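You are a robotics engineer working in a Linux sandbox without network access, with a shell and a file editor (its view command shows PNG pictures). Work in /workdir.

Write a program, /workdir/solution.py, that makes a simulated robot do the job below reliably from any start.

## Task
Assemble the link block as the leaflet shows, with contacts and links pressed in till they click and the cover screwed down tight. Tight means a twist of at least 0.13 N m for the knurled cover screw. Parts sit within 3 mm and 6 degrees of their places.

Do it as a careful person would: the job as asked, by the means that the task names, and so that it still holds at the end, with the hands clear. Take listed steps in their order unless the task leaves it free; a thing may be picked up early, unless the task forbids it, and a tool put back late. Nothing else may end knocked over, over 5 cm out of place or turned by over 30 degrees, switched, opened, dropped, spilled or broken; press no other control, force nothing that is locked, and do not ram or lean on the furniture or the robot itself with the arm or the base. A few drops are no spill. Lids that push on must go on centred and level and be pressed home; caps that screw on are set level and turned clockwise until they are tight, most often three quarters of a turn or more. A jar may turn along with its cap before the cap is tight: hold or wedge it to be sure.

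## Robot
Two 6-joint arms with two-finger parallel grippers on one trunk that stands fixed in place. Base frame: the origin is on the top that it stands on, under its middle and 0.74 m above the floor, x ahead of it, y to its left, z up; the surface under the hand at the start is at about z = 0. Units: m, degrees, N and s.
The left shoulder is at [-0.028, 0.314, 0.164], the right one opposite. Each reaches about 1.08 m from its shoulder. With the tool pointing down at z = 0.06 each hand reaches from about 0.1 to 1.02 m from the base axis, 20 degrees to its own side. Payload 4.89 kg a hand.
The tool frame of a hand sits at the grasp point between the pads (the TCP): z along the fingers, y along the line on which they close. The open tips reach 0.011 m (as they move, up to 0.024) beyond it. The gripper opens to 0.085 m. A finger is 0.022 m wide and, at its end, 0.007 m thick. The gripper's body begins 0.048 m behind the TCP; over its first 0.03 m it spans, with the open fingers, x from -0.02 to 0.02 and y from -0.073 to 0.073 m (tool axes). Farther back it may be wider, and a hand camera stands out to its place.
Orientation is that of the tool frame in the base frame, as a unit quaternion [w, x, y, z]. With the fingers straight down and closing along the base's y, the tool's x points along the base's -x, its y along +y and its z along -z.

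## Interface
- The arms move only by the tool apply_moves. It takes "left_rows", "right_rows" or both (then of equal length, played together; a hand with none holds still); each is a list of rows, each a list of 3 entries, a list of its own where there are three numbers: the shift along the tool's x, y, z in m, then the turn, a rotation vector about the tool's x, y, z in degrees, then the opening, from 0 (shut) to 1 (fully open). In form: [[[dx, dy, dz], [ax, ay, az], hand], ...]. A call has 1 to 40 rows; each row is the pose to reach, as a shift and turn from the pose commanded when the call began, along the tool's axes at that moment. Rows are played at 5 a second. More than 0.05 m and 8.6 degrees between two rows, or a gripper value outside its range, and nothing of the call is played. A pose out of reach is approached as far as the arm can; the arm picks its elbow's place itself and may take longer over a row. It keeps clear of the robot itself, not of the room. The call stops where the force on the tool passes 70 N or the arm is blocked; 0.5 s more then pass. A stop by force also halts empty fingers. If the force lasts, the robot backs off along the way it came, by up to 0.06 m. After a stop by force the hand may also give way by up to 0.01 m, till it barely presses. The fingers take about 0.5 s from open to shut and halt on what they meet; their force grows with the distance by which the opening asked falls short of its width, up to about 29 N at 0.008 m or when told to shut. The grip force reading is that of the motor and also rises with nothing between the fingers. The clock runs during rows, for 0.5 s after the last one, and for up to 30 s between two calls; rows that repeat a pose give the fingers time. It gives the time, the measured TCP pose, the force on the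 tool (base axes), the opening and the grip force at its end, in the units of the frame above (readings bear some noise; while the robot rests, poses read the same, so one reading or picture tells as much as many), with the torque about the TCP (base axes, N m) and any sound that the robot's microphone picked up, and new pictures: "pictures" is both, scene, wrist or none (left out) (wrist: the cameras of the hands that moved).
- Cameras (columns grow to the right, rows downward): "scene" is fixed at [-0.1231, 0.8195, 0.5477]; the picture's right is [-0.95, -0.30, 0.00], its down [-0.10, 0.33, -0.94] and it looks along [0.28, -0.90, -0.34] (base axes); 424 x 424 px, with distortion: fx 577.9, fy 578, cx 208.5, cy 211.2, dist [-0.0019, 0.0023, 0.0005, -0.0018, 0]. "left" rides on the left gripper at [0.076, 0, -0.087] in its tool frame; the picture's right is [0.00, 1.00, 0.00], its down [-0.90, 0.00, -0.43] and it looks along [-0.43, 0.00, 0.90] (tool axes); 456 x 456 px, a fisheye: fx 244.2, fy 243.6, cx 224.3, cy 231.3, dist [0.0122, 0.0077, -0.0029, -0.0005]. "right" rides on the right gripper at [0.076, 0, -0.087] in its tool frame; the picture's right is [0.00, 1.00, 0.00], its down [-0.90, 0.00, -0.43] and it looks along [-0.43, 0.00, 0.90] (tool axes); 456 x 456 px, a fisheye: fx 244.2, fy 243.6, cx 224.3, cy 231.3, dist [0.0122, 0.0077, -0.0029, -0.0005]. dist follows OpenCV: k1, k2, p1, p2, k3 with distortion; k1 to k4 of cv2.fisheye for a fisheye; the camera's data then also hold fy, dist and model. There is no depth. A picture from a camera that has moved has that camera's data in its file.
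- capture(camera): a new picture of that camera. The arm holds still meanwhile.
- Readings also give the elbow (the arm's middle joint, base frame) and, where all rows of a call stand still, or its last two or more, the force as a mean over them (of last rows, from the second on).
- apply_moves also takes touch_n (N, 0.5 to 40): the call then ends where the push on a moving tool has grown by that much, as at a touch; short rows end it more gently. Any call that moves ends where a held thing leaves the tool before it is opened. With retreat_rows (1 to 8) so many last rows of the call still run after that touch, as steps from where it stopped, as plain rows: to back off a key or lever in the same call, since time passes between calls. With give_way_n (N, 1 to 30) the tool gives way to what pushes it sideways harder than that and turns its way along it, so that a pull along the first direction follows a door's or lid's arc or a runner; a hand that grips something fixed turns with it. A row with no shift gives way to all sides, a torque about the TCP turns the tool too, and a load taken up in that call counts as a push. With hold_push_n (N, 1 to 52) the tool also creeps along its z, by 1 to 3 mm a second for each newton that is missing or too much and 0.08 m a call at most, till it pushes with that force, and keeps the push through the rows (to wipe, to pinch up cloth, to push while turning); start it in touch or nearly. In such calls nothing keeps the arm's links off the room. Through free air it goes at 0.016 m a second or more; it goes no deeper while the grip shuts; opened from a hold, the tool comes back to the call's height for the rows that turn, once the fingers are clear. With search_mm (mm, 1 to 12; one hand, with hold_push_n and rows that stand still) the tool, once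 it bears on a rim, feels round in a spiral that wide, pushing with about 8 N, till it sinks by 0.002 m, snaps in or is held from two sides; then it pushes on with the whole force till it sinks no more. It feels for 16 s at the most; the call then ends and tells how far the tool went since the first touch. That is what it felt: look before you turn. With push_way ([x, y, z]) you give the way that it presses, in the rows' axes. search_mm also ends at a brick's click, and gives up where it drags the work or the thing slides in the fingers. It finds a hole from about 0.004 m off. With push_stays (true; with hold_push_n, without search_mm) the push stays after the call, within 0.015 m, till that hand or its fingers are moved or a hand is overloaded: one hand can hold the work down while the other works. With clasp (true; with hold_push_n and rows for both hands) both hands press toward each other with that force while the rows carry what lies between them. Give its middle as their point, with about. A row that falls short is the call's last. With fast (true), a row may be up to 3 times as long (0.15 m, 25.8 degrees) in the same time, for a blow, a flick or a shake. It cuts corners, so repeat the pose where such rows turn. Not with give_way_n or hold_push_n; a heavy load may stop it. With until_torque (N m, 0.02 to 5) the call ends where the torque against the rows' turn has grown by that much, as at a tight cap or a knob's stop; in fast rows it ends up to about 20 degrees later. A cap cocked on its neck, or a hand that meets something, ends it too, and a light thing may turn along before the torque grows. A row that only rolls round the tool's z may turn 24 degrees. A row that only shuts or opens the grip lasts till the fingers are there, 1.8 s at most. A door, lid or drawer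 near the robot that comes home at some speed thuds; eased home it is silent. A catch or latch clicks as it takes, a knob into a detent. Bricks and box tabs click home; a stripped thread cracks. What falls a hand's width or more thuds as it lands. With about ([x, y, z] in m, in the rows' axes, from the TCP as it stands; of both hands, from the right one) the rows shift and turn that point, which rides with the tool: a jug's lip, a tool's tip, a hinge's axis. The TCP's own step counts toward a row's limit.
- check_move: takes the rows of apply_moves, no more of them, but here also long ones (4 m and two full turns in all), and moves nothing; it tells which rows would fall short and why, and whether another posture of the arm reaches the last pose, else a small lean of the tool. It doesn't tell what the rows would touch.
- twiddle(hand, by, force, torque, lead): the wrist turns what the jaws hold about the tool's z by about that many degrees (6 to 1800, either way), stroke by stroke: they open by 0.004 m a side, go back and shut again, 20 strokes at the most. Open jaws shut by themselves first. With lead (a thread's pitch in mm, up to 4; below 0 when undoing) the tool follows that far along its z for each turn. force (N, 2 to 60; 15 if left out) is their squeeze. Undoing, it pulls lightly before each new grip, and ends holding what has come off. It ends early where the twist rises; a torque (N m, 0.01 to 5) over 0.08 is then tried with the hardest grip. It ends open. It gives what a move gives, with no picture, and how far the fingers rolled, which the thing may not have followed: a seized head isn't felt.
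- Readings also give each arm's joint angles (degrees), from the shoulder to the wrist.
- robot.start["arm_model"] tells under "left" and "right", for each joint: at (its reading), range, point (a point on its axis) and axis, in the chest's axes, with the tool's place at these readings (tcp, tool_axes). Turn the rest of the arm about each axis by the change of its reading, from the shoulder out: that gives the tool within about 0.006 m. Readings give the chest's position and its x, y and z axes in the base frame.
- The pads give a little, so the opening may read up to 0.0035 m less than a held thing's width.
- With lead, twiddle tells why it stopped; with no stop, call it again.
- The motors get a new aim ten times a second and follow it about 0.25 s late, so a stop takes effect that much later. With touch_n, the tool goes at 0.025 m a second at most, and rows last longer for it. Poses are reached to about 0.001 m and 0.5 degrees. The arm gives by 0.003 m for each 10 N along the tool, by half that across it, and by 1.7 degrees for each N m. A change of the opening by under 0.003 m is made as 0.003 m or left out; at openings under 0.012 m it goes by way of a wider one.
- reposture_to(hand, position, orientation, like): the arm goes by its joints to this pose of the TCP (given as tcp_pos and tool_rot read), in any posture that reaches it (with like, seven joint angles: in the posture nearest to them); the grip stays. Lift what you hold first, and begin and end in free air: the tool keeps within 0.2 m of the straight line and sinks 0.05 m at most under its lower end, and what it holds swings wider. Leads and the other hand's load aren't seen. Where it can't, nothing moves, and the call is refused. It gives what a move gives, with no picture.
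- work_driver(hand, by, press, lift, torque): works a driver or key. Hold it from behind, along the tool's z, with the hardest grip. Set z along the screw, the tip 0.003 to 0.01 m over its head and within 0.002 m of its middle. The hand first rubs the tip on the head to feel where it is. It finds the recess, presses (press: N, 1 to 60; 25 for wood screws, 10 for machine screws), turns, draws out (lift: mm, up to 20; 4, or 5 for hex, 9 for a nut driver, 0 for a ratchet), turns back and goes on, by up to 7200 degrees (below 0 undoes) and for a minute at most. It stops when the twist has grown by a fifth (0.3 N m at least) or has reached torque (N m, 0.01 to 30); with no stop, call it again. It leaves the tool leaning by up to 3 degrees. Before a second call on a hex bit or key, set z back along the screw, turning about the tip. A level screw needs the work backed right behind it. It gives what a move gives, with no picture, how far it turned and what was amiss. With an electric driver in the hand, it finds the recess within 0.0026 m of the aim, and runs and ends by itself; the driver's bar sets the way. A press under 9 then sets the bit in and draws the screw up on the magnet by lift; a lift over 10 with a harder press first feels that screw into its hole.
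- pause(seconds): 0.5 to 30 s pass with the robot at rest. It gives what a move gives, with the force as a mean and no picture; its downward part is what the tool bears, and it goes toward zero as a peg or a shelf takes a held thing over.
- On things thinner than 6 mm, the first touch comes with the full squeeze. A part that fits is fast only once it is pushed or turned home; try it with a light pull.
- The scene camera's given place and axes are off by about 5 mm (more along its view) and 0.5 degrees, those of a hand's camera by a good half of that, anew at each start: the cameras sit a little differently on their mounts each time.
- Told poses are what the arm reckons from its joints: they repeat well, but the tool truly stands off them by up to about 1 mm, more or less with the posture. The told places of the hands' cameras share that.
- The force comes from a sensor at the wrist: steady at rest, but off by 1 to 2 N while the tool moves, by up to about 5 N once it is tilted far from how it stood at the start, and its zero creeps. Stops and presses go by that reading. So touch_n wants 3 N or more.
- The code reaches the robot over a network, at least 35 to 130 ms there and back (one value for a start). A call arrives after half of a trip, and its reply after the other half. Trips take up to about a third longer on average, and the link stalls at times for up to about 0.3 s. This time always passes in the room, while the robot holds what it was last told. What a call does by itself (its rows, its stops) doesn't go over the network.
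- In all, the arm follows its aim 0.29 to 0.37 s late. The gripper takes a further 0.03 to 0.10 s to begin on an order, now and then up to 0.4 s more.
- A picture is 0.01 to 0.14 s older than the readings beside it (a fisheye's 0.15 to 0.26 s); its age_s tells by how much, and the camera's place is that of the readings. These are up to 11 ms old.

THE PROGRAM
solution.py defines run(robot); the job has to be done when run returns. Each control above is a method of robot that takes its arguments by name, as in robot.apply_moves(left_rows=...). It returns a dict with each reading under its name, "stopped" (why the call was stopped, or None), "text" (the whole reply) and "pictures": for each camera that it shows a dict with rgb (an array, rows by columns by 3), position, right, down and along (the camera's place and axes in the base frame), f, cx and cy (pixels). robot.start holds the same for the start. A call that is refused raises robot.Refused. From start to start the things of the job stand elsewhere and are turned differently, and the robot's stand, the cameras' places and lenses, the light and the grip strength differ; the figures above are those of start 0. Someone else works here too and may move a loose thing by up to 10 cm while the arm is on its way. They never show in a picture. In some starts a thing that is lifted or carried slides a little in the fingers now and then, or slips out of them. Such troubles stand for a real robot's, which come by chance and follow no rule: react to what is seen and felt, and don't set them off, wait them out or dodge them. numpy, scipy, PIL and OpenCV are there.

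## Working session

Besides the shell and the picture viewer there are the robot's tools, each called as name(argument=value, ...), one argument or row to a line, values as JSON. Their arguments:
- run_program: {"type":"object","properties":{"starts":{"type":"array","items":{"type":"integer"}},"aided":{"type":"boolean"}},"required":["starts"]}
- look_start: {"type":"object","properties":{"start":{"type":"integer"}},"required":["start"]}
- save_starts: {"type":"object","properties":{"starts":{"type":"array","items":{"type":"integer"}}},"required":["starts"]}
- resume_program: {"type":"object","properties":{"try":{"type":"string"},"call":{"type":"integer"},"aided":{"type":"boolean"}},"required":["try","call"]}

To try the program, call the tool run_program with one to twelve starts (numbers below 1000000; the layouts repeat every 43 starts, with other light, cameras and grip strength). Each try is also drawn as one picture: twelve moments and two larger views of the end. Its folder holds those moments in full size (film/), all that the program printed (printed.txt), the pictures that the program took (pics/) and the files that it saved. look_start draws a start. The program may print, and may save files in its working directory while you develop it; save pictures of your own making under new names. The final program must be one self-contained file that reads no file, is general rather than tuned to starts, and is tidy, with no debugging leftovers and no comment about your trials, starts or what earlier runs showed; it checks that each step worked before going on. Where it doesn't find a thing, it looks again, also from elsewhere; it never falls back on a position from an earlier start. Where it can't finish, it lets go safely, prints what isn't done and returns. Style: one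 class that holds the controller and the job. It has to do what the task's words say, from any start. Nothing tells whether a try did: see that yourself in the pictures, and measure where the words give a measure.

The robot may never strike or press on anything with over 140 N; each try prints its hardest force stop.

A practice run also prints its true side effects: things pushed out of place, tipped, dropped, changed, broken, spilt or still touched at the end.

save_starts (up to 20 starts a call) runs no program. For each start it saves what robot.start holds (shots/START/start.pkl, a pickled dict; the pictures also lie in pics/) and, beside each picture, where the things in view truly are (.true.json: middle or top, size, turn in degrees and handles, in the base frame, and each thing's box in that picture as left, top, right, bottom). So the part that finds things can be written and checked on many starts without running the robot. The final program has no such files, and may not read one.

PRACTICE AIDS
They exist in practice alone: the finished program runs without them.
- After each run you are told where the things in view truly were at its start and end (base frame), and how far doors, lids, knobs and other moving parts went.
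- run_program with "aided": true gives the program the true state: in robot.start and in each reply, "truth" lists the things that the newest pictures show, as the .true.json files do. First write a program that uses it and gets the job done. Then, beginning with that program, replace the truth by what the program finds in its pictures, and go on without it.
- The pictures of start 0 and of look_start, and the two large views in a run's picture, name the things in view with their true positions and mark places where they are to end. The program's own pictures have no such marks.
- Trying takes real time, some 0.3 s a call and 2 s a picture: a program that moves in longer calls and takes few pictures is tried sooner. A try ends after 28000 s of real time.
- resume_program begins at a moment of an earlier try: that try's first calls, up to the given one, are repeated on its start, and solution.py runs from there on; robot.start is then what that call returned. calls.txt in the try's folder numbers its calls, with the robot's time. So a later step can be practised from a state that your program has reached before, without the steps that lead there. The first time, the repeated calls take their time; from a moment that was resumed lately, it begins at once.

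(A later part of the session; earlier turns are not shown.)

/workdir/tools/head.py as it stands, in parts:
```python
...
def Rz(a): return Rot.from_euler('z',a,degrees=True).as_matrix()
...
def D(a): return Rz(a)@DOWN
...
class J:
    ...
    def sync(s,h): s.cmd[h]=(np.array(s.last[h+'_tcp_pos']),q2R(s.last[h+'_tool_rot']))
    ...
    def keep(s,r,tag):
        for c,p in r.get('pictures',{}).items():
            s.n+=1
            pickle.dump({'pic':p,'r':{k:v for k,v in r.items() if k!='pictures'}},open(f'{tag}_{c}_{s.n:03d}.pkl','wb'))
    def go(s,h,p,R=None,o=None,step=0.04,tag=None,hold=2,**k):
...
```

View /workdir/v/a.png

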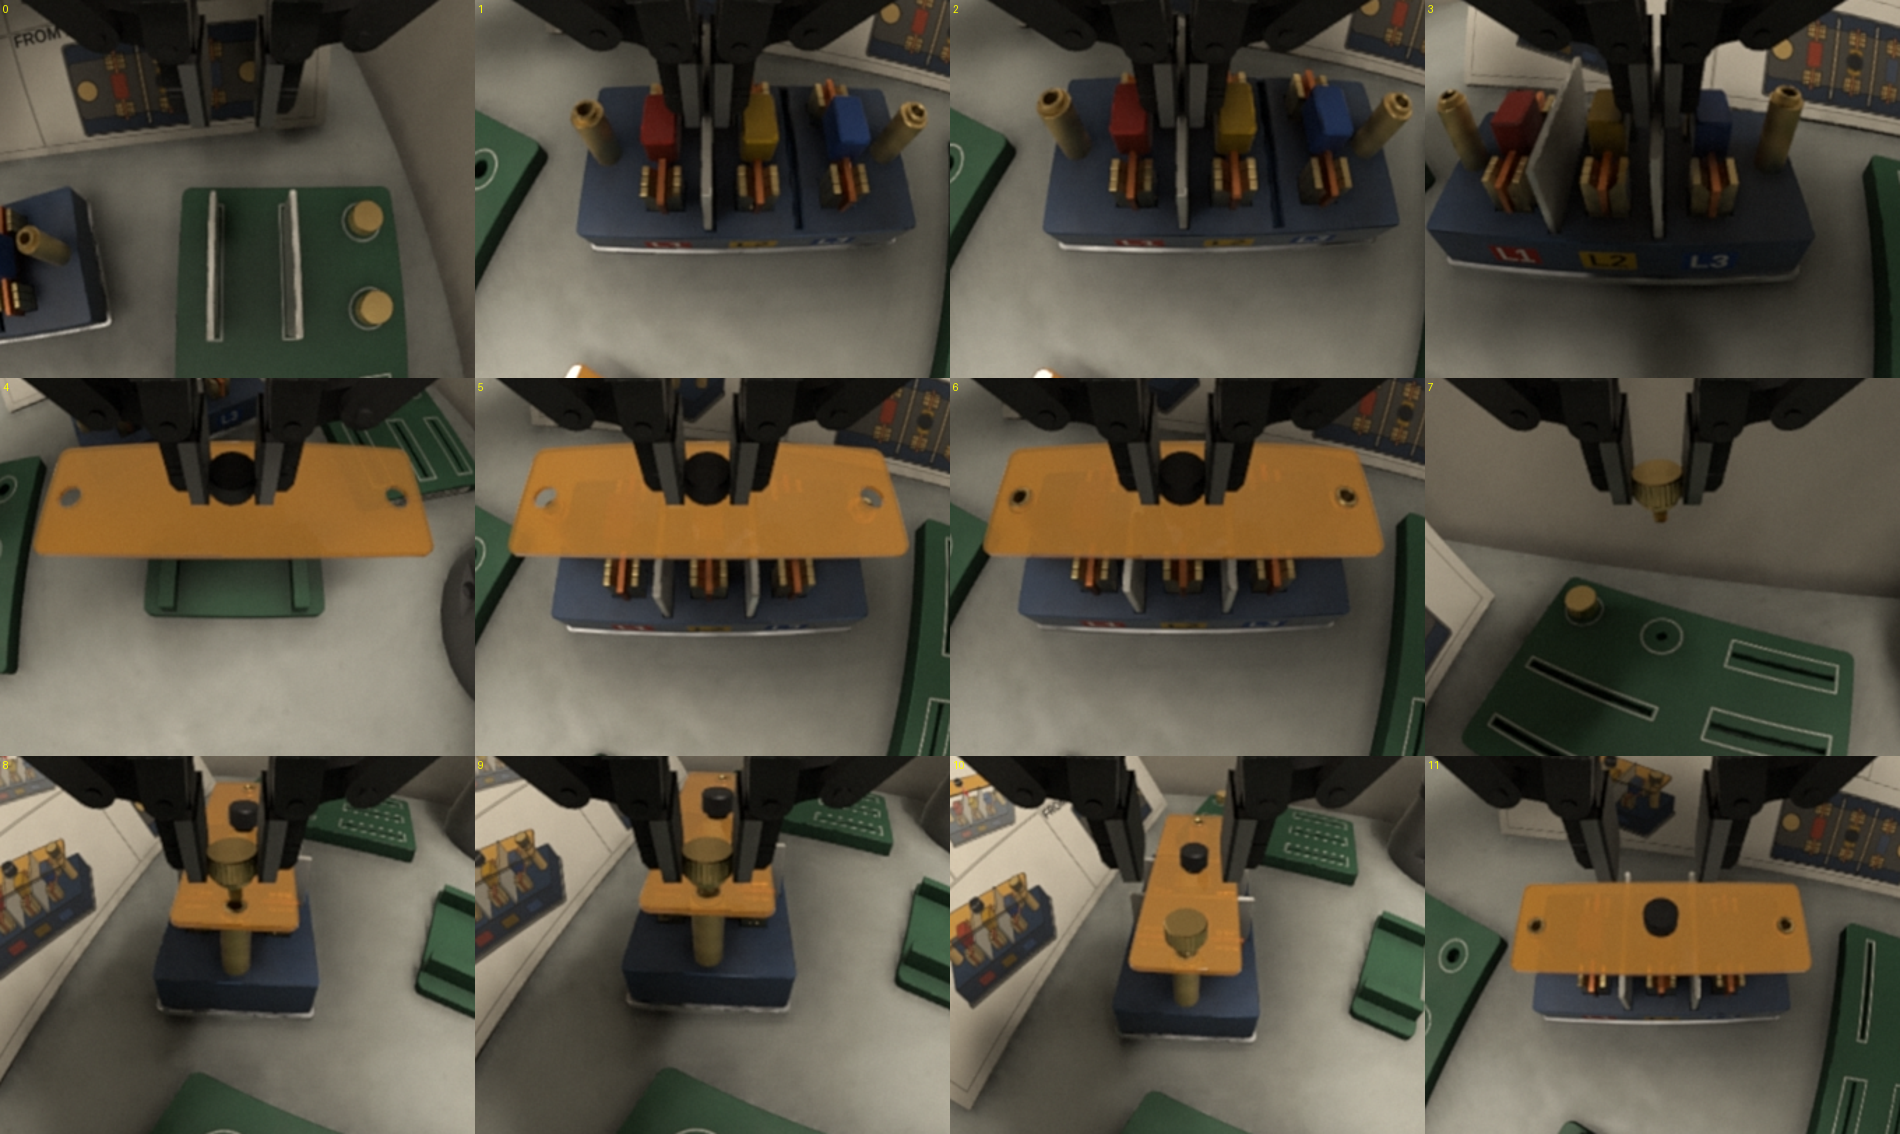

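```bash
cd /workdir; ls; ls runs tools; cat tools/head.py; cat solution.py | tail -60
```

```text
pics
runs
shots
solution.py
start0
tools
v
runs:
002_start1
004_start0
005_start0
006_start0
007_start0
008_start0
009_start0
010_start0
011_start1
012_start0

tools:
ba.py
cam.py
head.py
kin.py
mont.py
truth.py
import numpy as np, pickle, cv2
from scipy.spatial.transform import Rotation as Rot
def q2R(q): return Rot.from_quat([q[1],q[2],q[3],q[0]]).as_matrix()
DOWN=np.diag([-1.,1,-1])
def Rz(a): return Rot.from_euler('z',a,degrees=True).as_matrix()
def Ry(a): return Rot.from_euler('y',a,degrees=True).as_matrix()
def Rx(a): return Rot.from_euler('x',a,degrees=True).as_matrix()
def D(a): return Rz(a)@DOWN
CAM=np.array([0.076,0,-0.087]); ALONG=np.array([-0.43,0,0.903])
class J:
    def __init__(s,robot):
        s.r=robot; s.last=robot.start; s.n=0; s.cmd={}; s.o={}
        for h in('left','right'): s.sync(h); s.o[h]=min(1,robot.start[h+'_opening']/0.085)
    def sync(s,h): s.cmd[h]=(np.array(s.last[h+'_tcp_pos']),q2R(s.last[h+'_tool_rot']))
    def rows(s,h,p,R,o,step=0.04,ang=8):
        p0,R0=s.cmd[h]; d=R0.T@(np.array(p)-p0); rv=Rot.from_matrix(R0.T@R).as_rotvec(degrees=True)
        n=int(max(1,np.ceil(np.linalg.norm(d)/step),np.ceil(np.linalg.norm(rv)/ang)))
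        return [[list(d*i/n),list(rv*i/n),o] for i in range(1,n+1)]
    def keep(s,r,tag):
        for c,p in r.get('pictures',{}).items():
            s.n+=1
            pickle.dump({'pic':p,'r':{k:v for k,v in r.items() if k!='pictures'}},open(f'{tag}_{c}_{s.n:03d}.pkl','wb'))
    def go(s,h,p,R=None,o=None,step=0.04,tag=None,hold=2,**k):
        if R is None: R=s.cmd[h][1]
        if o is None: o=s.o[h]
        s.o[h]=o
        rows=s.rows(h,p,R,o,step); rows+=[rows[-1]]*hold
        if tag and 'pictures' not in k: k['pictures']='wrist'
        r=s.r.apply_moves(**{h+'_rows':rows},**k); s.cmd[h]=(np.array(p,float),R); s.last=r
        if r['stopped'] or 'hold_push_n' in k: s.sync(h)
        extra=[l for l in r['text'].split('\n') if not l.startswith(('left_','right_','chest','time_s','right joints','left joints','pictures','hardest','stops so'))]
        print('go',h[0],np.round(p,4),r[h+'_tcp_pos'],'F',r[h+'_force'],'o',r[h+'_opening'],r[h+'_finger_force'],str(extra or '').replace('the force on the tool changed by as much as was asked','TOUCH').split('; the commanded')[0])
        if tag: s.keep(r,tag)
        return r
    def check(s,h,p,R,o=1):
        rows=s.rows(h,p,R,o,1,400)
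        return s.r.check_move(**{h+'_rows':rows})
    def look(s,h,t,dist,R,o=None,tag='v'):
        p=np.array(t)-R@ALONG*dist-R@CAM
        return s.go(h,p,R,o,tag=tag)
        if tag: s.keep(r,tag)
        return r
    def check(s,h,p,R,o=1):
        rows=s.rows(h,p,R,o,1,400)
        return s.r.check_move(**{h+'_rows':rows})
    def look(s,h,t,dist,R,o=None,tag='v'):
        p=np.array(t)-R@ALONG*dist-R@CAM
        return s.go(h,p,R,o,tag=tag)
import re
def run(robot):
    j=J(robot); h='left'
    j.go('right',[0.3,-0.2,0.66],D(0))
    r=j.go('right',[0.13,-0.07,0.64],D(0)); print(r['right_joint angles'],r['right_elbow'])
    B=np.array([0.3539,-0.2328,0.]); by=6.4
    off=lambda R:-R[:,2]*0.0238
    j.go(h,[0.39,-0.41,0.13],D(-11),o=0.2,tag='t')
    for k,(c,sy) in enumerate([([0.344,-0.39],.02),([0.335,-0.431],-.02)]):
        print('--- barrier',k)
        t=0 if k==0 else 20
        R=Rz(-11)@Ry(-t)@DOWN; L=np.array(c+[0.038])
        j.go(h,L+off(R)+[0,0,0.07],R,o=0.17)
        j.go(h,L+off(R),R,step=0.02,tag='b')
        j.go(h,L+off(R),o=0,hold=1)
        j.go(h,L+off(R)+[0,0,0.085],step=0.02,tag='b')
        R=Rz(by)@Ry(-t)@DOWN
        S=B+Rz(by)@[0,sy,0]+off(R)
        j.go(h,S+[0,0,0.123],R,hold=0)
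        j.go(h,S+[0,0,0.07],R,step=0.02,tag='b')
        j.go(h,S+[0,0,0.045],step=0.003,touch_n=5,tag='b')
        j.go(h,j.cmd[h][0],o=0.09,hold=1)
        j.go(h,S+[0,0,0.12],tag='b')
    print('--- cover')
    R=D(-23-90+90); L=np.array([0.189,-0.229,0.0285])
    j.go(h,L+off(R)+[0,0,0.09],R,o=0.4,tag='c')
    j.go(h,L+off(R),R,step=0.02)
    j.go(h,L+off(R),o=0,hold=1)
    j.go(h,L+off(R)+[0,0,0.085],step=0.02,tag='c')
    R=D(by); S=B+off(R)
    j.go(h,S+[0,0,0.113],R,hold=0)
    j.go(h,S+[0,0,0.085],R,tag='c')
    j.go(h,S+[0,0,0.06],step=0.003,touch_n=5,tag='c')
    j.go(h,j.cmd[h][0],o=0.35,hold=1)
    j.go(h,S+[0,0,0.13],tag='c')
    lean=lambda a,t:Rz(a)@Rx(-t)@D(-90)
    print('--- screw')
    R=lean(10,22); L=np.array([0.301,-0.474,0.0215])
    j.go(h,L+off(R)+[0,0,0.10],R,o=0.42)
    j.go(h,L+off(R),R,step=0.02,tag='s')
    j.go(h,L+off(R),o=0,hold=1)
    j.go(h,L+off(R)+[0,0,0.10],step=0.02,tag='s')
    S=B+Rz(by)@[0,0.07,0]+off(R)
    j.go(h,S+[0,0,0.12],R,hold=0)
    j.go(h,S+[0,0,0.094],R,tag='s')
    j.go(h,S+[0,0,0.07],step=0.003,touch_n=4,tag='s')
    for t in j.last['truth']:
        if 'screw' in t['name'] or 'barr' in t['name'] or 'amber' in t['name']: print(t['name'],t['centre'],t['yaw'],t['tilt'],t['foot_top_z'])
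    j.go(h,j.cmd[h][0],o=0.35,hold=1)
    j.go(h,S+[0,0,0.12],tag='s')
    for t in j.last['truth']:
        if 'screw' in t['name']: print(t['name'],t['centre'],t['yaw'],t['tilt'],t['foot_top_z'])
```

```bash
cd /workdir; cat tools/cam.py tools/mont.py tools/truth.py tools/kin.py; tail -20 runs/012_start0/calls.txt
```

```text
import numpy as np, json, cv2
from PIL import Image
def load(f):
    c=json.load(open(f.replace('.png','.json'))); c={k:(np.array(v) if isinstance(v,list) else v) for k,v in c.items()}
    c['rgb']=np.array(Image.open(f).convert('RGB')); return c
def proj(c,P):
    P=np.asarray(P,float); d=P-c['position']; x=d@c['right'];y=d@c['down'];z=d@c['along']; k=c['dist']
    if c['model']=='fisheye':
        r=np.hypot(x,y)+1e-12; t=np.arctan2(r,z); td=t*(1+k[0]*t**2+k[1]*t**4+k[2]*t**6+k[3]*t**8)
        return np.stack([c['cx']+c['f']*td*x/r,c['cy']+c['fy']*td*y/r],-1)
    x=x/z;y=y/z;r2=x*x+y*y;s=1+k[0]*r2+k[1]*r2*r2
    return np.stack([c['cx']+c['f']*(x*s+2*k[2]*x*y+k[3]*(r2+2*x*x)),c['cy']+c['fy']*(y*s+k[2]*(r2+2*y*y)+2*k[3]*x*y)],-1)
def ray(c,uv):
    uv=np.asarray(uv,float);x=(uv[...,0]-c['cx'])/c['f'];y=(uv[...,1]-c['cy'])/c['fy'];k=c['dist']
    td=np.hypot(x,y)+1e-12;t=td.copy()
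    for _ in range(8): t=td/(1+k[0]*t**2+k[1]*t**4+k[2]*t**6+k[3]*t**8)
    s=np.sin(t)/td
    return (x*s)[...,None]*c['right']+(y*s)[...,None]*c['down']+np.cos(t)[...,None]*c['along']
def onz(c,uv,z):
    d=ray(c,uv); return c['position']+d*((z-c['position'][2])/d[...,2])[...,None]
def plane(c,o,u,v,w,h,res):
    a=(np.arange(int(w/res))+.5)*res-w/2;b=(np.arange(int(h/res))+.5)*res-h/2
    P=np.array(o)+a[None,:,None]*np.array(u)+b[:,None,None]*np.array(v)
    m=proj(c,P).astype(np.float32)
    return cv2.remap(c['rgb'],m[...,0],m[...,1],cv2.INTER_CUBIC)
def ortho(c,o,w,h,res,yaw=0):
    a=np.radians(yaw);f=np.array([np.cos(a),np.sin(a),0]);l=np.array([-np.sin(a),np.cos(a),0])
    return plane(c,o,-l,-f,w,h,res)
import glob,pickle
from scipy.spatial.transform import Rotation as Rot
def pk(run,pat='*'):
    fs=sorted(glob.glob(f'/workdir/runs/{run}*/{pat}.pkl'),key=lambda f:f[-7:])
    return [pickle.load(open(f,'rb')) for f in fs]
def grid(im,res,step=0.01,c=(255,0,0)):
    im=im.copy();h,w=im.shape[:2]
    for i in range(-40,41):
        for k in range(-40,41):
            x=int(round(w/2+i*step/res-.5));y=int(round(h/2+k*step/res-.5))
            if 0<=x<w and 0<=y<h: cv2.circle(im,(x,y),3 if i==k==0 else 1,c,-1)
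    return im
import sys
from PIL import Image, ImageDraw
def mont(files,out,cols=3,scale=1.0,crop=None,labels=None):
    ims=[Image.open(f).convert('RGB') if isinstance(f,str) else Image.fromarray(f) for f in files]
    if crop: ims=[i.crop(crop) for i in ims]
    ims=[i.resize((int(i.width*scale),int(i.height*scale)),Image.BICUBIC) for i in ims]
    w=max(i.width for i in ims);h=max(i.height for i in ims)
    rows=(len(ims)+cols-1)//cols
    M=Image.new('RGB',(w*cols,h*rows))
    for k,i in enumerate(ims):
        M.paste(i,((k%cols)*w,(k//cols)*h))
        t=labels[k] if labels else (files[k][-28:] if isinstance(files[k],str) else str(k))
        ImageDraw.Draw(M).text(((k%cols)*w+3,(k//cols)*h+3),t,fill=(255,255,0))
    M.save(out)
if __name__=='__main__':
    mont(sys.argv[4:],sys.argv[1],int(sys.argv[2]),float(sys.argv[3]))
import json
def truth(s):
    T={}
    for c in ['scene','right','left']:
        for t in json.load(open(f'/workdir/shots/{s}/pics/000_{c}.true.json'))['things']:
            T[(t['name'],tuple(t['centre']))]=t
    return list(T.values())
import numpy as np,pickle
from scipy.spatial.transform import Rotation as Rot
from scipy.optimize import least_squares
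M=pickle.load(open('/workdir/shots/0/start.pkl','rb'))['arm_model']
DOWN=np.diag([-1.,1,-1])
def Rz(a): return Rot.from_euler('z',a,degrees=True).as_matrix()
def Ry(a): return Rot.from_euler('y',a,degrees=True).as_matrix()
def Rx(a): return Rot.from_euler('x',a,degrees=True).as_matrix()
def fk(h,q,pts=False):
    m=M[h];R=np.eye(3);t=np.zeros(3);P=[]
    for i in range(7):
        a=np.array(m['axis'][i]);p=np.array(m['point'][i]);P.append(R@p+t+[0,0,.164])
        if i==2: continue
        r=Rot.from_rotvec(a/np.linalg.norm(a)*(q[i]-m['at'][i]),degrees=True).as_matrix()
        t=t+R@(p-r@p);R=R@r
    o=(R@np.array(m['tcp'])+t+[0,0,.164],R@np.array(m['tool_axes']).T)
    return o+(np.array(P),) if pts else o
def ik(h,p,R,q0):
    def f(q):
        a,b=fk(h,q);return np.r_[(a-p)*1e3,Rot.from_matrix(R.T@b).as_rotvec(degrees=True)*3,q[2]]
    r=least_squares(f,q0,bounds=([-200,-200,-1,1,-400,-400,-400],[200,200,1,170,400,400,400]));return r.x,np.linalg.norm(r.fun)
252 302.4 s apply_moves
253 304.0 s apply_moves
254 306.2 s apply_moves
255 308.4 s apply_moves
256 309.8 s apply_moves
257 312.0 s apply_moves
258 313.8 s apply_moves
259 315.2 s apply_moves
260 317.1 s apply_moves
261 318.4 s apply_moves
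262 320.0 s apply_moves
263 323.6 s apply_moves
264 325.8 s apply_moves
265 327.2 s apply_moves
266 329.4 s apply_moves
267 331.8 s apply_moves
268 333.2 s apply_moves
269 334.8 s apply_moves
270 336.2 s apply_moves
271 337.6 s apply_moves
```

View /workdir/start0/pics/000_scene.png

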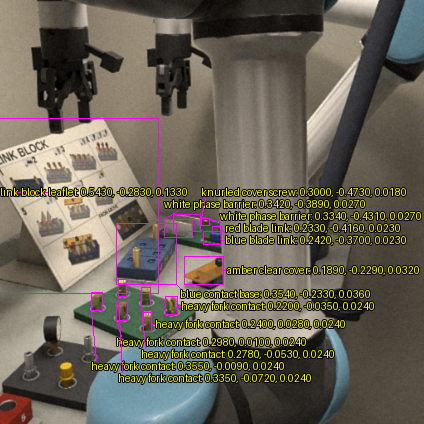

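```bash
cd /workdir; ls runs/012_start0 runs/012_start0/film; cat runs/012_start0/printed.txt | tail -30; cat tools/ba.py; ls v | head -100
```

```text
runs/012_start0:
b_left_002.pkl
b_left_003.pkl
b_left_004.pkl
b_left_005.pkl
b_left_006.pkl
b_left_007.pkl
b_left_008.pkl
b_left_009.pkl
b_left_010.pkl
b_left_011.pkl
c_left_012.pkl
c_left_013.pkl
c_left_014.pkl
c_left_015.pkl
c_left_016.pkl
calls.txt
film
film.png
pics
printed.txt
s_left_017.pkl
s_left_018.pkl
s_left_019.pkl
s_left_020.pkl
s_left_021.pkl
solution.py
t_left_001.pkl

runs/012_start0/film:
00_158s.png
01_168s.png
02_187s.png
03_197s.png
04_209s.png
05_221s.png
06_246s.png
07_261s.png
08_276s.png
09_292s.png
10_326s.png
11_338s.png
go l [ 0.348  -0.2536  0.0924] [0.3472, -0.2529, 0.0932] F [-0.9, 0.8, -1.9] o 0.0027 24.1 
go l [ 0.348  -0.2536  0.0674] [0.347, -0.2529, 0.0864] F [0.1, 0.6, -1.5] o 0.0027 23.7 ["stopped in row 5 (left hand): TOUCH
go l [ 0.347  -0.2529  0.0864] [0.347, -0.253, 0.0868] F [-1.1, 0.5, -1.2] o 0.0081 0.1 
go l [ 0.348  -0.2536  0.1424] [0.3482, -0.2537, 0.1429] F [-1.0, 0.5, -2.0] o 0.0081 0.1 
--- cover
go l [ 0.189  -0.229   0.1423] [0.1895, -0.2292, 0.1434] F [-0.3, -0.6, -0.9] o 0.0339 0.0 
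go l [ 0.189  -0.229   0.0523] [0.1891, -0.2291, 0.0531] F [0.5, 0.5, -1.1] o 0.0339 0.0 
go l [ 0.189  -0.229   0.0523] [0.1891, -0.2291, 0.0533] F [-0.1, 0.1, -0.3] o 0.0177 29.0 
go l [ 0.189  -0.229   0.1373] [0.1889, -0.2289, 0.1379] F [-0.8, 0.0, -2.2] o 0.0177 28.4 
go l [ 0.3539 -0.2328  0.1368] [0.3537, -0.2328, 0.1369] F [-0.4, 0.2, -1.5] o 0.0177 29.0 
go l [ 0.3539 -0.2328  0.1088] [0.3542, -0.2332, 0.1092] F [-1.1, -0.2, -0.9] o 0.0177 28.6 
go l [ 0.3539 -0.2328  0.0838] [0.354, -0.2334, 0.1001] F [0.0, -0.3, 0.5] o 0.0177 29.3 ["stopped in row 6 (left hand): TOUCH
go l [ 0.354  -0.2334  0.1001] [0.354, -0.2334, 0.1] F [-0.3, -0.1, -0.7] o 0.0297 0.1 
go l [ 0.3539 -0.2328  0.1538] [0.3537, -0.2322, 0.1537] F [-0.5, 0.0, -1.0] o 0.0297 0.0 
--- screw
go l [ 0.2995 -0.4652  0.1436] [0.3002, -0.4646, 0.1443] F [0.0, 0.2, -1.0] o 0.0357 0.1 
go l [ 0.2995 -0.4652  0.0436] [0.3006, -0.4651, 0.044] F [-0.1, -0.7, 1.0] o 0.0357 0.2 
go l [ 0.2995 -0.4652  0.0436] [0.3005, -0.4651, 0.0442] F [-1.0, -0.5, 0.9] o 0.0201 29.0 
go l [ 0.2995 -0.4652  0.1436] [0.3004, -0.465, 0.1441] F [0.6, -0.8, -1.3] o 0.0201 29.1 
go l [ 0.3445 -0.1545  0.1421] [0.344, -0.1536, 0.1417] F [0.3, -0.8, -0.8] o 0.0201 29.0 
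go l [ 0.3445 -0.1545  0.1161] [0.3444, -0.1541, 0.116] F [-0.7, -0.8, -0.5] o 0.0201 28.7 
go l [ 0.3445 -0.1545  0.0921] [0.344, -0.1554, 0.1065] F [0.3, -5.2, -6.6] o 0.0195 29.3 ["stopped in row 5 (left hand): TOUCH
white phase barrier [0.352, -0.213, 0.046] -84.0 0 [0.025, 0.067]
white phase barrier [0.356, -0.252, 0.046] -84.0 0 [0.025, 0.067]
amber clear cover [0.354, -0.233, 0.079] -84.0 0 [0.069, 0.088]
knurled cover screw [0.346, -0.163, 0.08] 31.0 0 [0.069, 0.092]
go l [ 0.344  -0.1554  0.1065] [0.3448, -0.1536, 0.1097] F [-0.1, -0.7, 0.4] o 0.0297 0.1 
go l [ 0.3445 -0.1545  0.1421] [0.3448, -0.1531, 0.1453] F [-0.4, -0.2, -0.5] o 0.0297 0.1 
knurled cover screw [0.346, -0.163, 0.08] 32.0 0 [0.069, 0.092]
knurled cover screw [0.355, -0.483, 0.018] 50.0 0 [0.006, 0.029]
import sys; sys.path.insert(0,'/workdir/tools')
from cam import *
from scipy.optimize import least_squares
from scipy.ndimage import map_coordinates, gaussian_filter
def q2R(q): return Rot.from_quat([q[1],q[2],q[3],q[0]]).as_matrix()
def fix(p,m,h='right'):
    c=dict(p['pic']); A=np.stack([c['right'],c['down'],c['along']],1)
    U,_,V=np.linalg.svd(A);A=U@V
    c['position']=c['position']+A@m[:3]*1e-3
    A=A@Rot.from_rotvec(m[3:6],degrees=True).as_matrix()
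    c['right'],c['down'],c['along']=A.T
    return c
def rect(cx,cy,hx,hy,n,m=0.0015):
    P=[];N=[]
    for ax,s in((0,1),(0,-1),(1,1),(1,-1)):
        L=(hy,hx)[ax]-m
        for t in np.linspace(-L,L,n[ax]):
            P.append([cx+s*hx,cy+t] if ax==0 else [cx+t,cy+s*hy]);N.append([s,0] if ax==0 else [0,s])
    return P,N
def model(g):
    W,Dp,pit,row,sx,sy,lx,ly=np.array(g)*1e-3
    P,N=rect(0,0,Dp/2,W/2,(30,16),0.005);K=[0]*len(P)
    for r in(-1,1):
        for c in(-1,0,1):
            p,n=rect(r*row/2,c*pit,sx/2,sy/2,(4,4),0.003);P+=p;N+=n;K+=[1]*len(p)
        p,n=rect(0,r*pit/2,lx/2,ly/2,(0,14),0.003);P+=p;N+=n;K+=[2]*len(p)
    return np.array(P),np.array(N,float),np.array(K)
def world(P,pose,z):
    a=np.radians(pose[2]);R=np.array([[np.cos(a),-np.sin(a)],[np.sin(a),np.cos(a)]])
    return np.c_[P@R.T+np.array(pose[:2])*1e-3,np.full(len(P),z*1e-3)]
def measure(c,W,Wn,K,rng):
    u=proj(c,W);n=proj(c,Wn)-u
    T=np.cross(Wn-W,[0,0,1]);t=proj(c,W+T)-u;t/=np.linalg.norm(t,axis=1)[:,None]
    nn=np.c_[-t[:,1],t[:,0]];nn*=np.sign((nn*n).sum(1))[:,None]
    s=np.arange(-rng-1,rng+1.01,0.25)
    img=c['rgb'].astype(float)
    prof=0
    for k in(-1.5,0,1.5):
        Q=u[:,None]+s[None,:,None]*nn[:,None]+k*t[:,None]
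        prof=prof+np.stack([map_coordinates(img[...,i],[Q[...,1],Q[...,0]],order=1,mode='nearest') for i in range(3)],-1)/3
    g=(prof[:,8:]-prof[:,:-8]);s=s[4:-4]
    sc=np.where((K==0)[:,None],np.linalg.norm(g,axis=2),g.sum(2)/1.7)
    i=np.clip(np.argmax(sc*np.exp(-.5*(s/rng/1.0)**2),1),1,len(s)-2);r=np.arange(len(i))
    for _ in range(4):
        i=np.clip(i+np.where(sc[r,i+1]>sc[r,i],1,np.where(sc[r,i-1]>sc[r,i],-1,0)),1,len(s)-2)
    a,b,d=sc[r,i-1],sc[r,i],sc[r,i+1]
    off=s[i]+0.25*np.clip(0.5*(a-d)/np.minimum(a-2*b+d,-1e-6),-1,1)
    ok=(b>6)&(b>=a)&(b>=d)&(u>3).all(1)&(u<452).all(1)&(u[:,1]<262)
    ok&=(K>0)|(((c['position']-W)*(Wn-W)).sum(1)<0)
    return u+off[:,None]*nn,nn,ok
if __name__=='__main__':
    Ps=pk('005','base*')
    x=np.r_[np.zeros(6),354,-233,6,29, 164,84,40,44,15,18,77,5]
    for rng in(5,3,2,1.5,1.5):
        P,N,K=model(x[10:]);obs=[]
        for p in Ps:
            obs.append(measure(fix(p,x),world(P,x[6:9],x[9]),world(P+N*1e-4,x[6:9],x[9]),K,rng))
        def res(x):
            P,N,K=model(x[10:]);W=world(P,x[6:9],x[9])
            return np.concatenate([((proj(fix(p,x),W)-u)*n).sum(1)[ok] for p,(u,n,ok) in zip(Ps,obs)]+[x[:3]/20,x[3:6]/2,[x[16]-77]])
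        r=least_squares(res,x,loss='cauchy',f_scale=0.3);x=r.x
        print(np.round(x,2),np.median(np.abs(r.fun)),len(r.fun))
    for p,(u,n,ok) in zip(Ps,obs):
        c=fix(p,x);P,N,K=model(x[10:])
        r=least_squares(lambda y:((proj(c,world(P,y,y[3]))-u)*n).sum(1)[ok],x[6:10],loss='cauchy',f_scale=0.3)
        print(np.round(r.x-x[6:10],2),np.median(np.abs(r.fun)).round(2),ok.sum())
a.png
b.png
```

View /workdir/runs/012_start0/film.png

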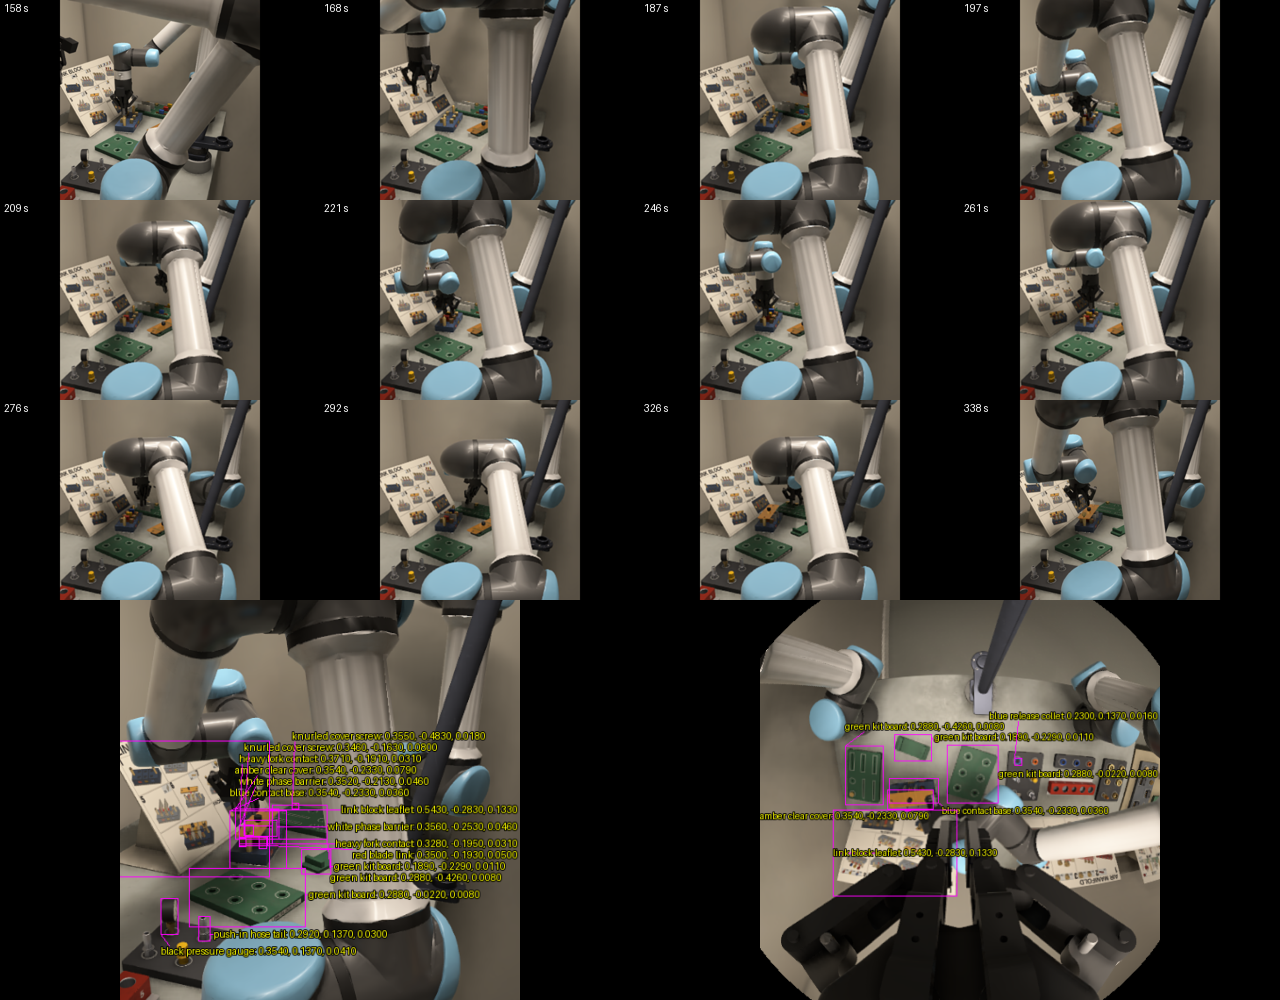

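```bash
cd /workdir; cat tools/head.py - > solution.py <<'EOF'
def show(j):
    for t in j.last.get('truth',[]):
        if 'screw' in t['name'] or 'base' in t['name'] or 'amber' in t['name']: print('   ',t['name'],t['centre'],t['yaw'],t['tilt'],t['foot_top_z'])
def run(robot):
    j=J(robot); h='left'
    B=np.array([0.3539,-0.2328,0.]); by=6.4
    off=lambda R:-R[:,2]*0.0238
    R=D(by); S=B+Rz(by)@[0,0.07,0]+off(R)
    j.go(h,S+[0,0,0.125],R,o=0.36,tag='s')
    j.go(h,S+[0,0,0.085],R,step=0.02,tag='s')
    show(j)
    j.go(h,S+[0,0,0.085],R,o=0,hold=1,tag='s')
    show(j)
    for k in range(4):
        r=robot.twiddle(hand=h,by=180,force=15,lead=1.0,torque=0.15)
        print(r['text'])
        j.last=r; j.sync(h)
        r=robot.capture(camera='left'); j.last=r; j.keep(r,'t'); show(j)
EOF
```

```text
(no output)
```

resume_program(
  try="012_start0",
  call=271,
  aided=true,
)

```text
start 0: the program ran to its end; ended at 403 s after 11 calls; force stops 0; side effects: none; picture: runs/013_start0/film.png
truly, at the start (base frame, m): blue contact base middle [0.354, -0.233, 0.036], turned -84.0 degrees; white phase barrier middle [0.342, -0.389, 0.027], turned -101.0 degrees; white phase barrier middle [0.334, -0.431, 0.027], turned -101.0 degrees; amber clear cover middle [0.189, -0.229, 0.032], turned -113.0 degrees; heavy fork contact middle [0.24, 0.028, 0.024], turned -71.0 degrees; heavy fork contact middle [0.22, -0.035, 0.024], turned -129.0 degrees; heavy fork contact middle [0.298, 0.01, 0.024], turned -97.0 degrees; heavy fork contact middle [0.278, -0.053, 0.024], turned -80.0 degrees; heavy fork contact middle [0.355, -0.009, 0.024], turned -86.0 degrees; heavy fork contact middle [0.335, -0.072, 0.024], turned -66.0 degrees; red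 blade link middle [0.233, -0.416, 0.023], turned -101.0 degrees; yellow blade link middle [0.225, -0.461, 0.023], turned -101.0 degrees; blue blade link middle [0.242, -0.37, 0.023], turned -101.0 degrees; knurled cover screw middle [0.3, -0.473, 0.018], turned 29.0 degrees; knurled cover screw middle [0.353, -0.483, 0.018], turned 50.0 degrees; link block leaflet middle [0.543, -0.283, 0.133], turned -94.0 degrees
truly, at the end (base frame, m): blue contact base middle [0.354, -0.232, 0.036], turned -84.0 degrees; white phase barrier middle [0.352, -0.213, 0.046], turned -84.0 degrees; white phase barrier middle [0.356, -0.252, 0.046], turned -84.0 degrees; amber clear cover middle [0.354, -0.233, 0.079], turned -84.0 degrees; heavy fork contact middle [0.371, -0.19, 0.031], turned -84.0 degrees; heavy fork contact middle [0.376, -0.23, 0.031], turned -84.0 degrees; heavy fork contact middle [0.38, -0.27, 0.031], turned -84.0 degrees; heavy fork contact middle [0.328, -0.195, 0.031], turned -84.0 degrees; red blade link middle [0.349, -0.193, 0.05], turned -83.0 degrees; yellow blade link middle [0.354, -0.232, 0.05], turned -83.0 degrees; blue blade link middle [0.358, -0.272, 0.05], turned -84.0 degrees; knurled cover screw middle [0.346, -0.163, 0.079], turned 32.0 degrees; knurled cover screw middle [0.355, -0.483, 0.018], turned 50.0 degrees; green kit board middle [0.288, -0.022, 0.008], turned -108.0 degrees; green kit board middle [0.189, -0.229, 0.011], turned -113.0 degrees; link block leaflet middle [0.543, -0.283, 0.133], turned -94.0 degrees
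 1.0, 0.0], [0.0, 0.0, 1.0]]
fingers rolled: 180.0
strokes: 2
    blue contact base [0.354, -0.232, 0.036] -84.0 0 [0.0, 0.073]
    amber clear cover [0.354, -0.233, 0.079] -84.0 0 [0.069, 0.088]
    knurled cover screw [0.346, -0.163, 0.08] 32.0 0 [0.068, 0.091]
    knurled cover screw [0.355, -0.483, 0.018] 50.0 0 [0.006, 0.029]
time_s: 386.2
left_tcp_pos: [0.345, -0.163, 0.1076]
left_tool_rot: [0.0, 0.998, 0.057, 0.001]
left_force: [0.0, 0.3, -1.3]
left_mean force: [-0.27, 0.27, -1.45]
left_ft_torque: [-0.06, 0.01, -0.01]
left_opening: 0.0297
left_finger_force: 0.1
left_joint angles: [52.1, 27.1, 0.0, 92.4, 119.6, 90.0, -121.5]
left_elbow: [0.1731, 0.263, 0.542]
right_tcp_pos: [0.1298, -0.07, 0.64]
right_tool_rot: [-0.001, 0.0, 1.0, 0.0]
right_force: [0.5, -0.7, 0.3]
right_mean force: [0.16, -0.91, 0.04]
right_ft_torque: [0.1, 0.06, 0.0]
right_opening: 0.0081
right_finger_force: 0.0
right_joint angles: [56.7, -3.8, 0.0, 45.2, 41.3, 90.0, 56.7]
right_elbow: [0.0391, -0.4401, 0.5879]
chest position: [-0.0001, 0.0001, 0.1639]
chest axes: [[1.0, 0.0, 0.0], [0.0, 1.0, 0.0], [0.0, 0.0, 1.0]]
fingers rolled: 180.0
strokes: 2
    blue contact base [0.354, -0.232, 0.036] -84.0 0 [0.0, 0.073]
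    amber clear cover [0.354, -0.233, 0.079] -84.0 0 [0.069, 0.088]
    knurled cover screw [0.346, -0.163, 0.079] -148.0 0 [0.068, 0.091]
    knurled cover screw [0.355, -0.483, 0.018] 50.0 0 [0.006, 0.029]
time_s: 403.1
left_tcp_pos: [0.346, -0.1628, 0.1072]
left_tool_rot: [-0.002, 0.998, 0.056, -0.001]
left_force: [-1.8, 0.5, -0.6]
left_mean force: [-1.17, 0.52, -0.78]
left_ft_torque: [-0.08, -0.24, -0.01]
left_opening: 0.0297
left_finger_force: 0.1
left_joint angles: [52.0, 27.2, 0.0, 92.1, 119.2, 90.0, -121.6]
left_elbow: [0.1741, 0.2621, 0.5418]
right_tcp_pos: [0.1298, -0.07, 0.64]
right_tool_rot: [-0.001, 0.0, 1.0, 0.0]
right_force: [0.3, -1.0, 0.0]
right_mean force: [0.18, -0.9, -0.04]
right_ft_torque: [0.13, 0.03, 0.0]
right_opening: 0.0081
right_finger_force: 0.1
right_joint angles: [56.7, -3.8, 0.0, 45.2, 41.3, 90.0, 56.7]
right_elbow: [0.0391, -0.4401, 0.5879]
chest position: [-0.0001, 0.0001, 0.1639]
chest axes: [[1.0, 0.0, 0.0], [0.0, 1.0, 0.0], [0.0, 0.0, 1.0]]
fingers rolled: 180.0
strokes: 2
    blue contact base [0.354, -0.232, 0.036] -84.0 0 [0.0, 0.073]
    amber clear cover [0.354, -0.233, 0.079] -84.0 0 [0.069, 0.088]
    knurled cover screw [0.346, -0.163, 0.079] 32.0 0 [0.067, 0.09]
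    knurled cover screw [0.355, -0.483, 0.018] 50.0 0 [0.006, 0.029]
```

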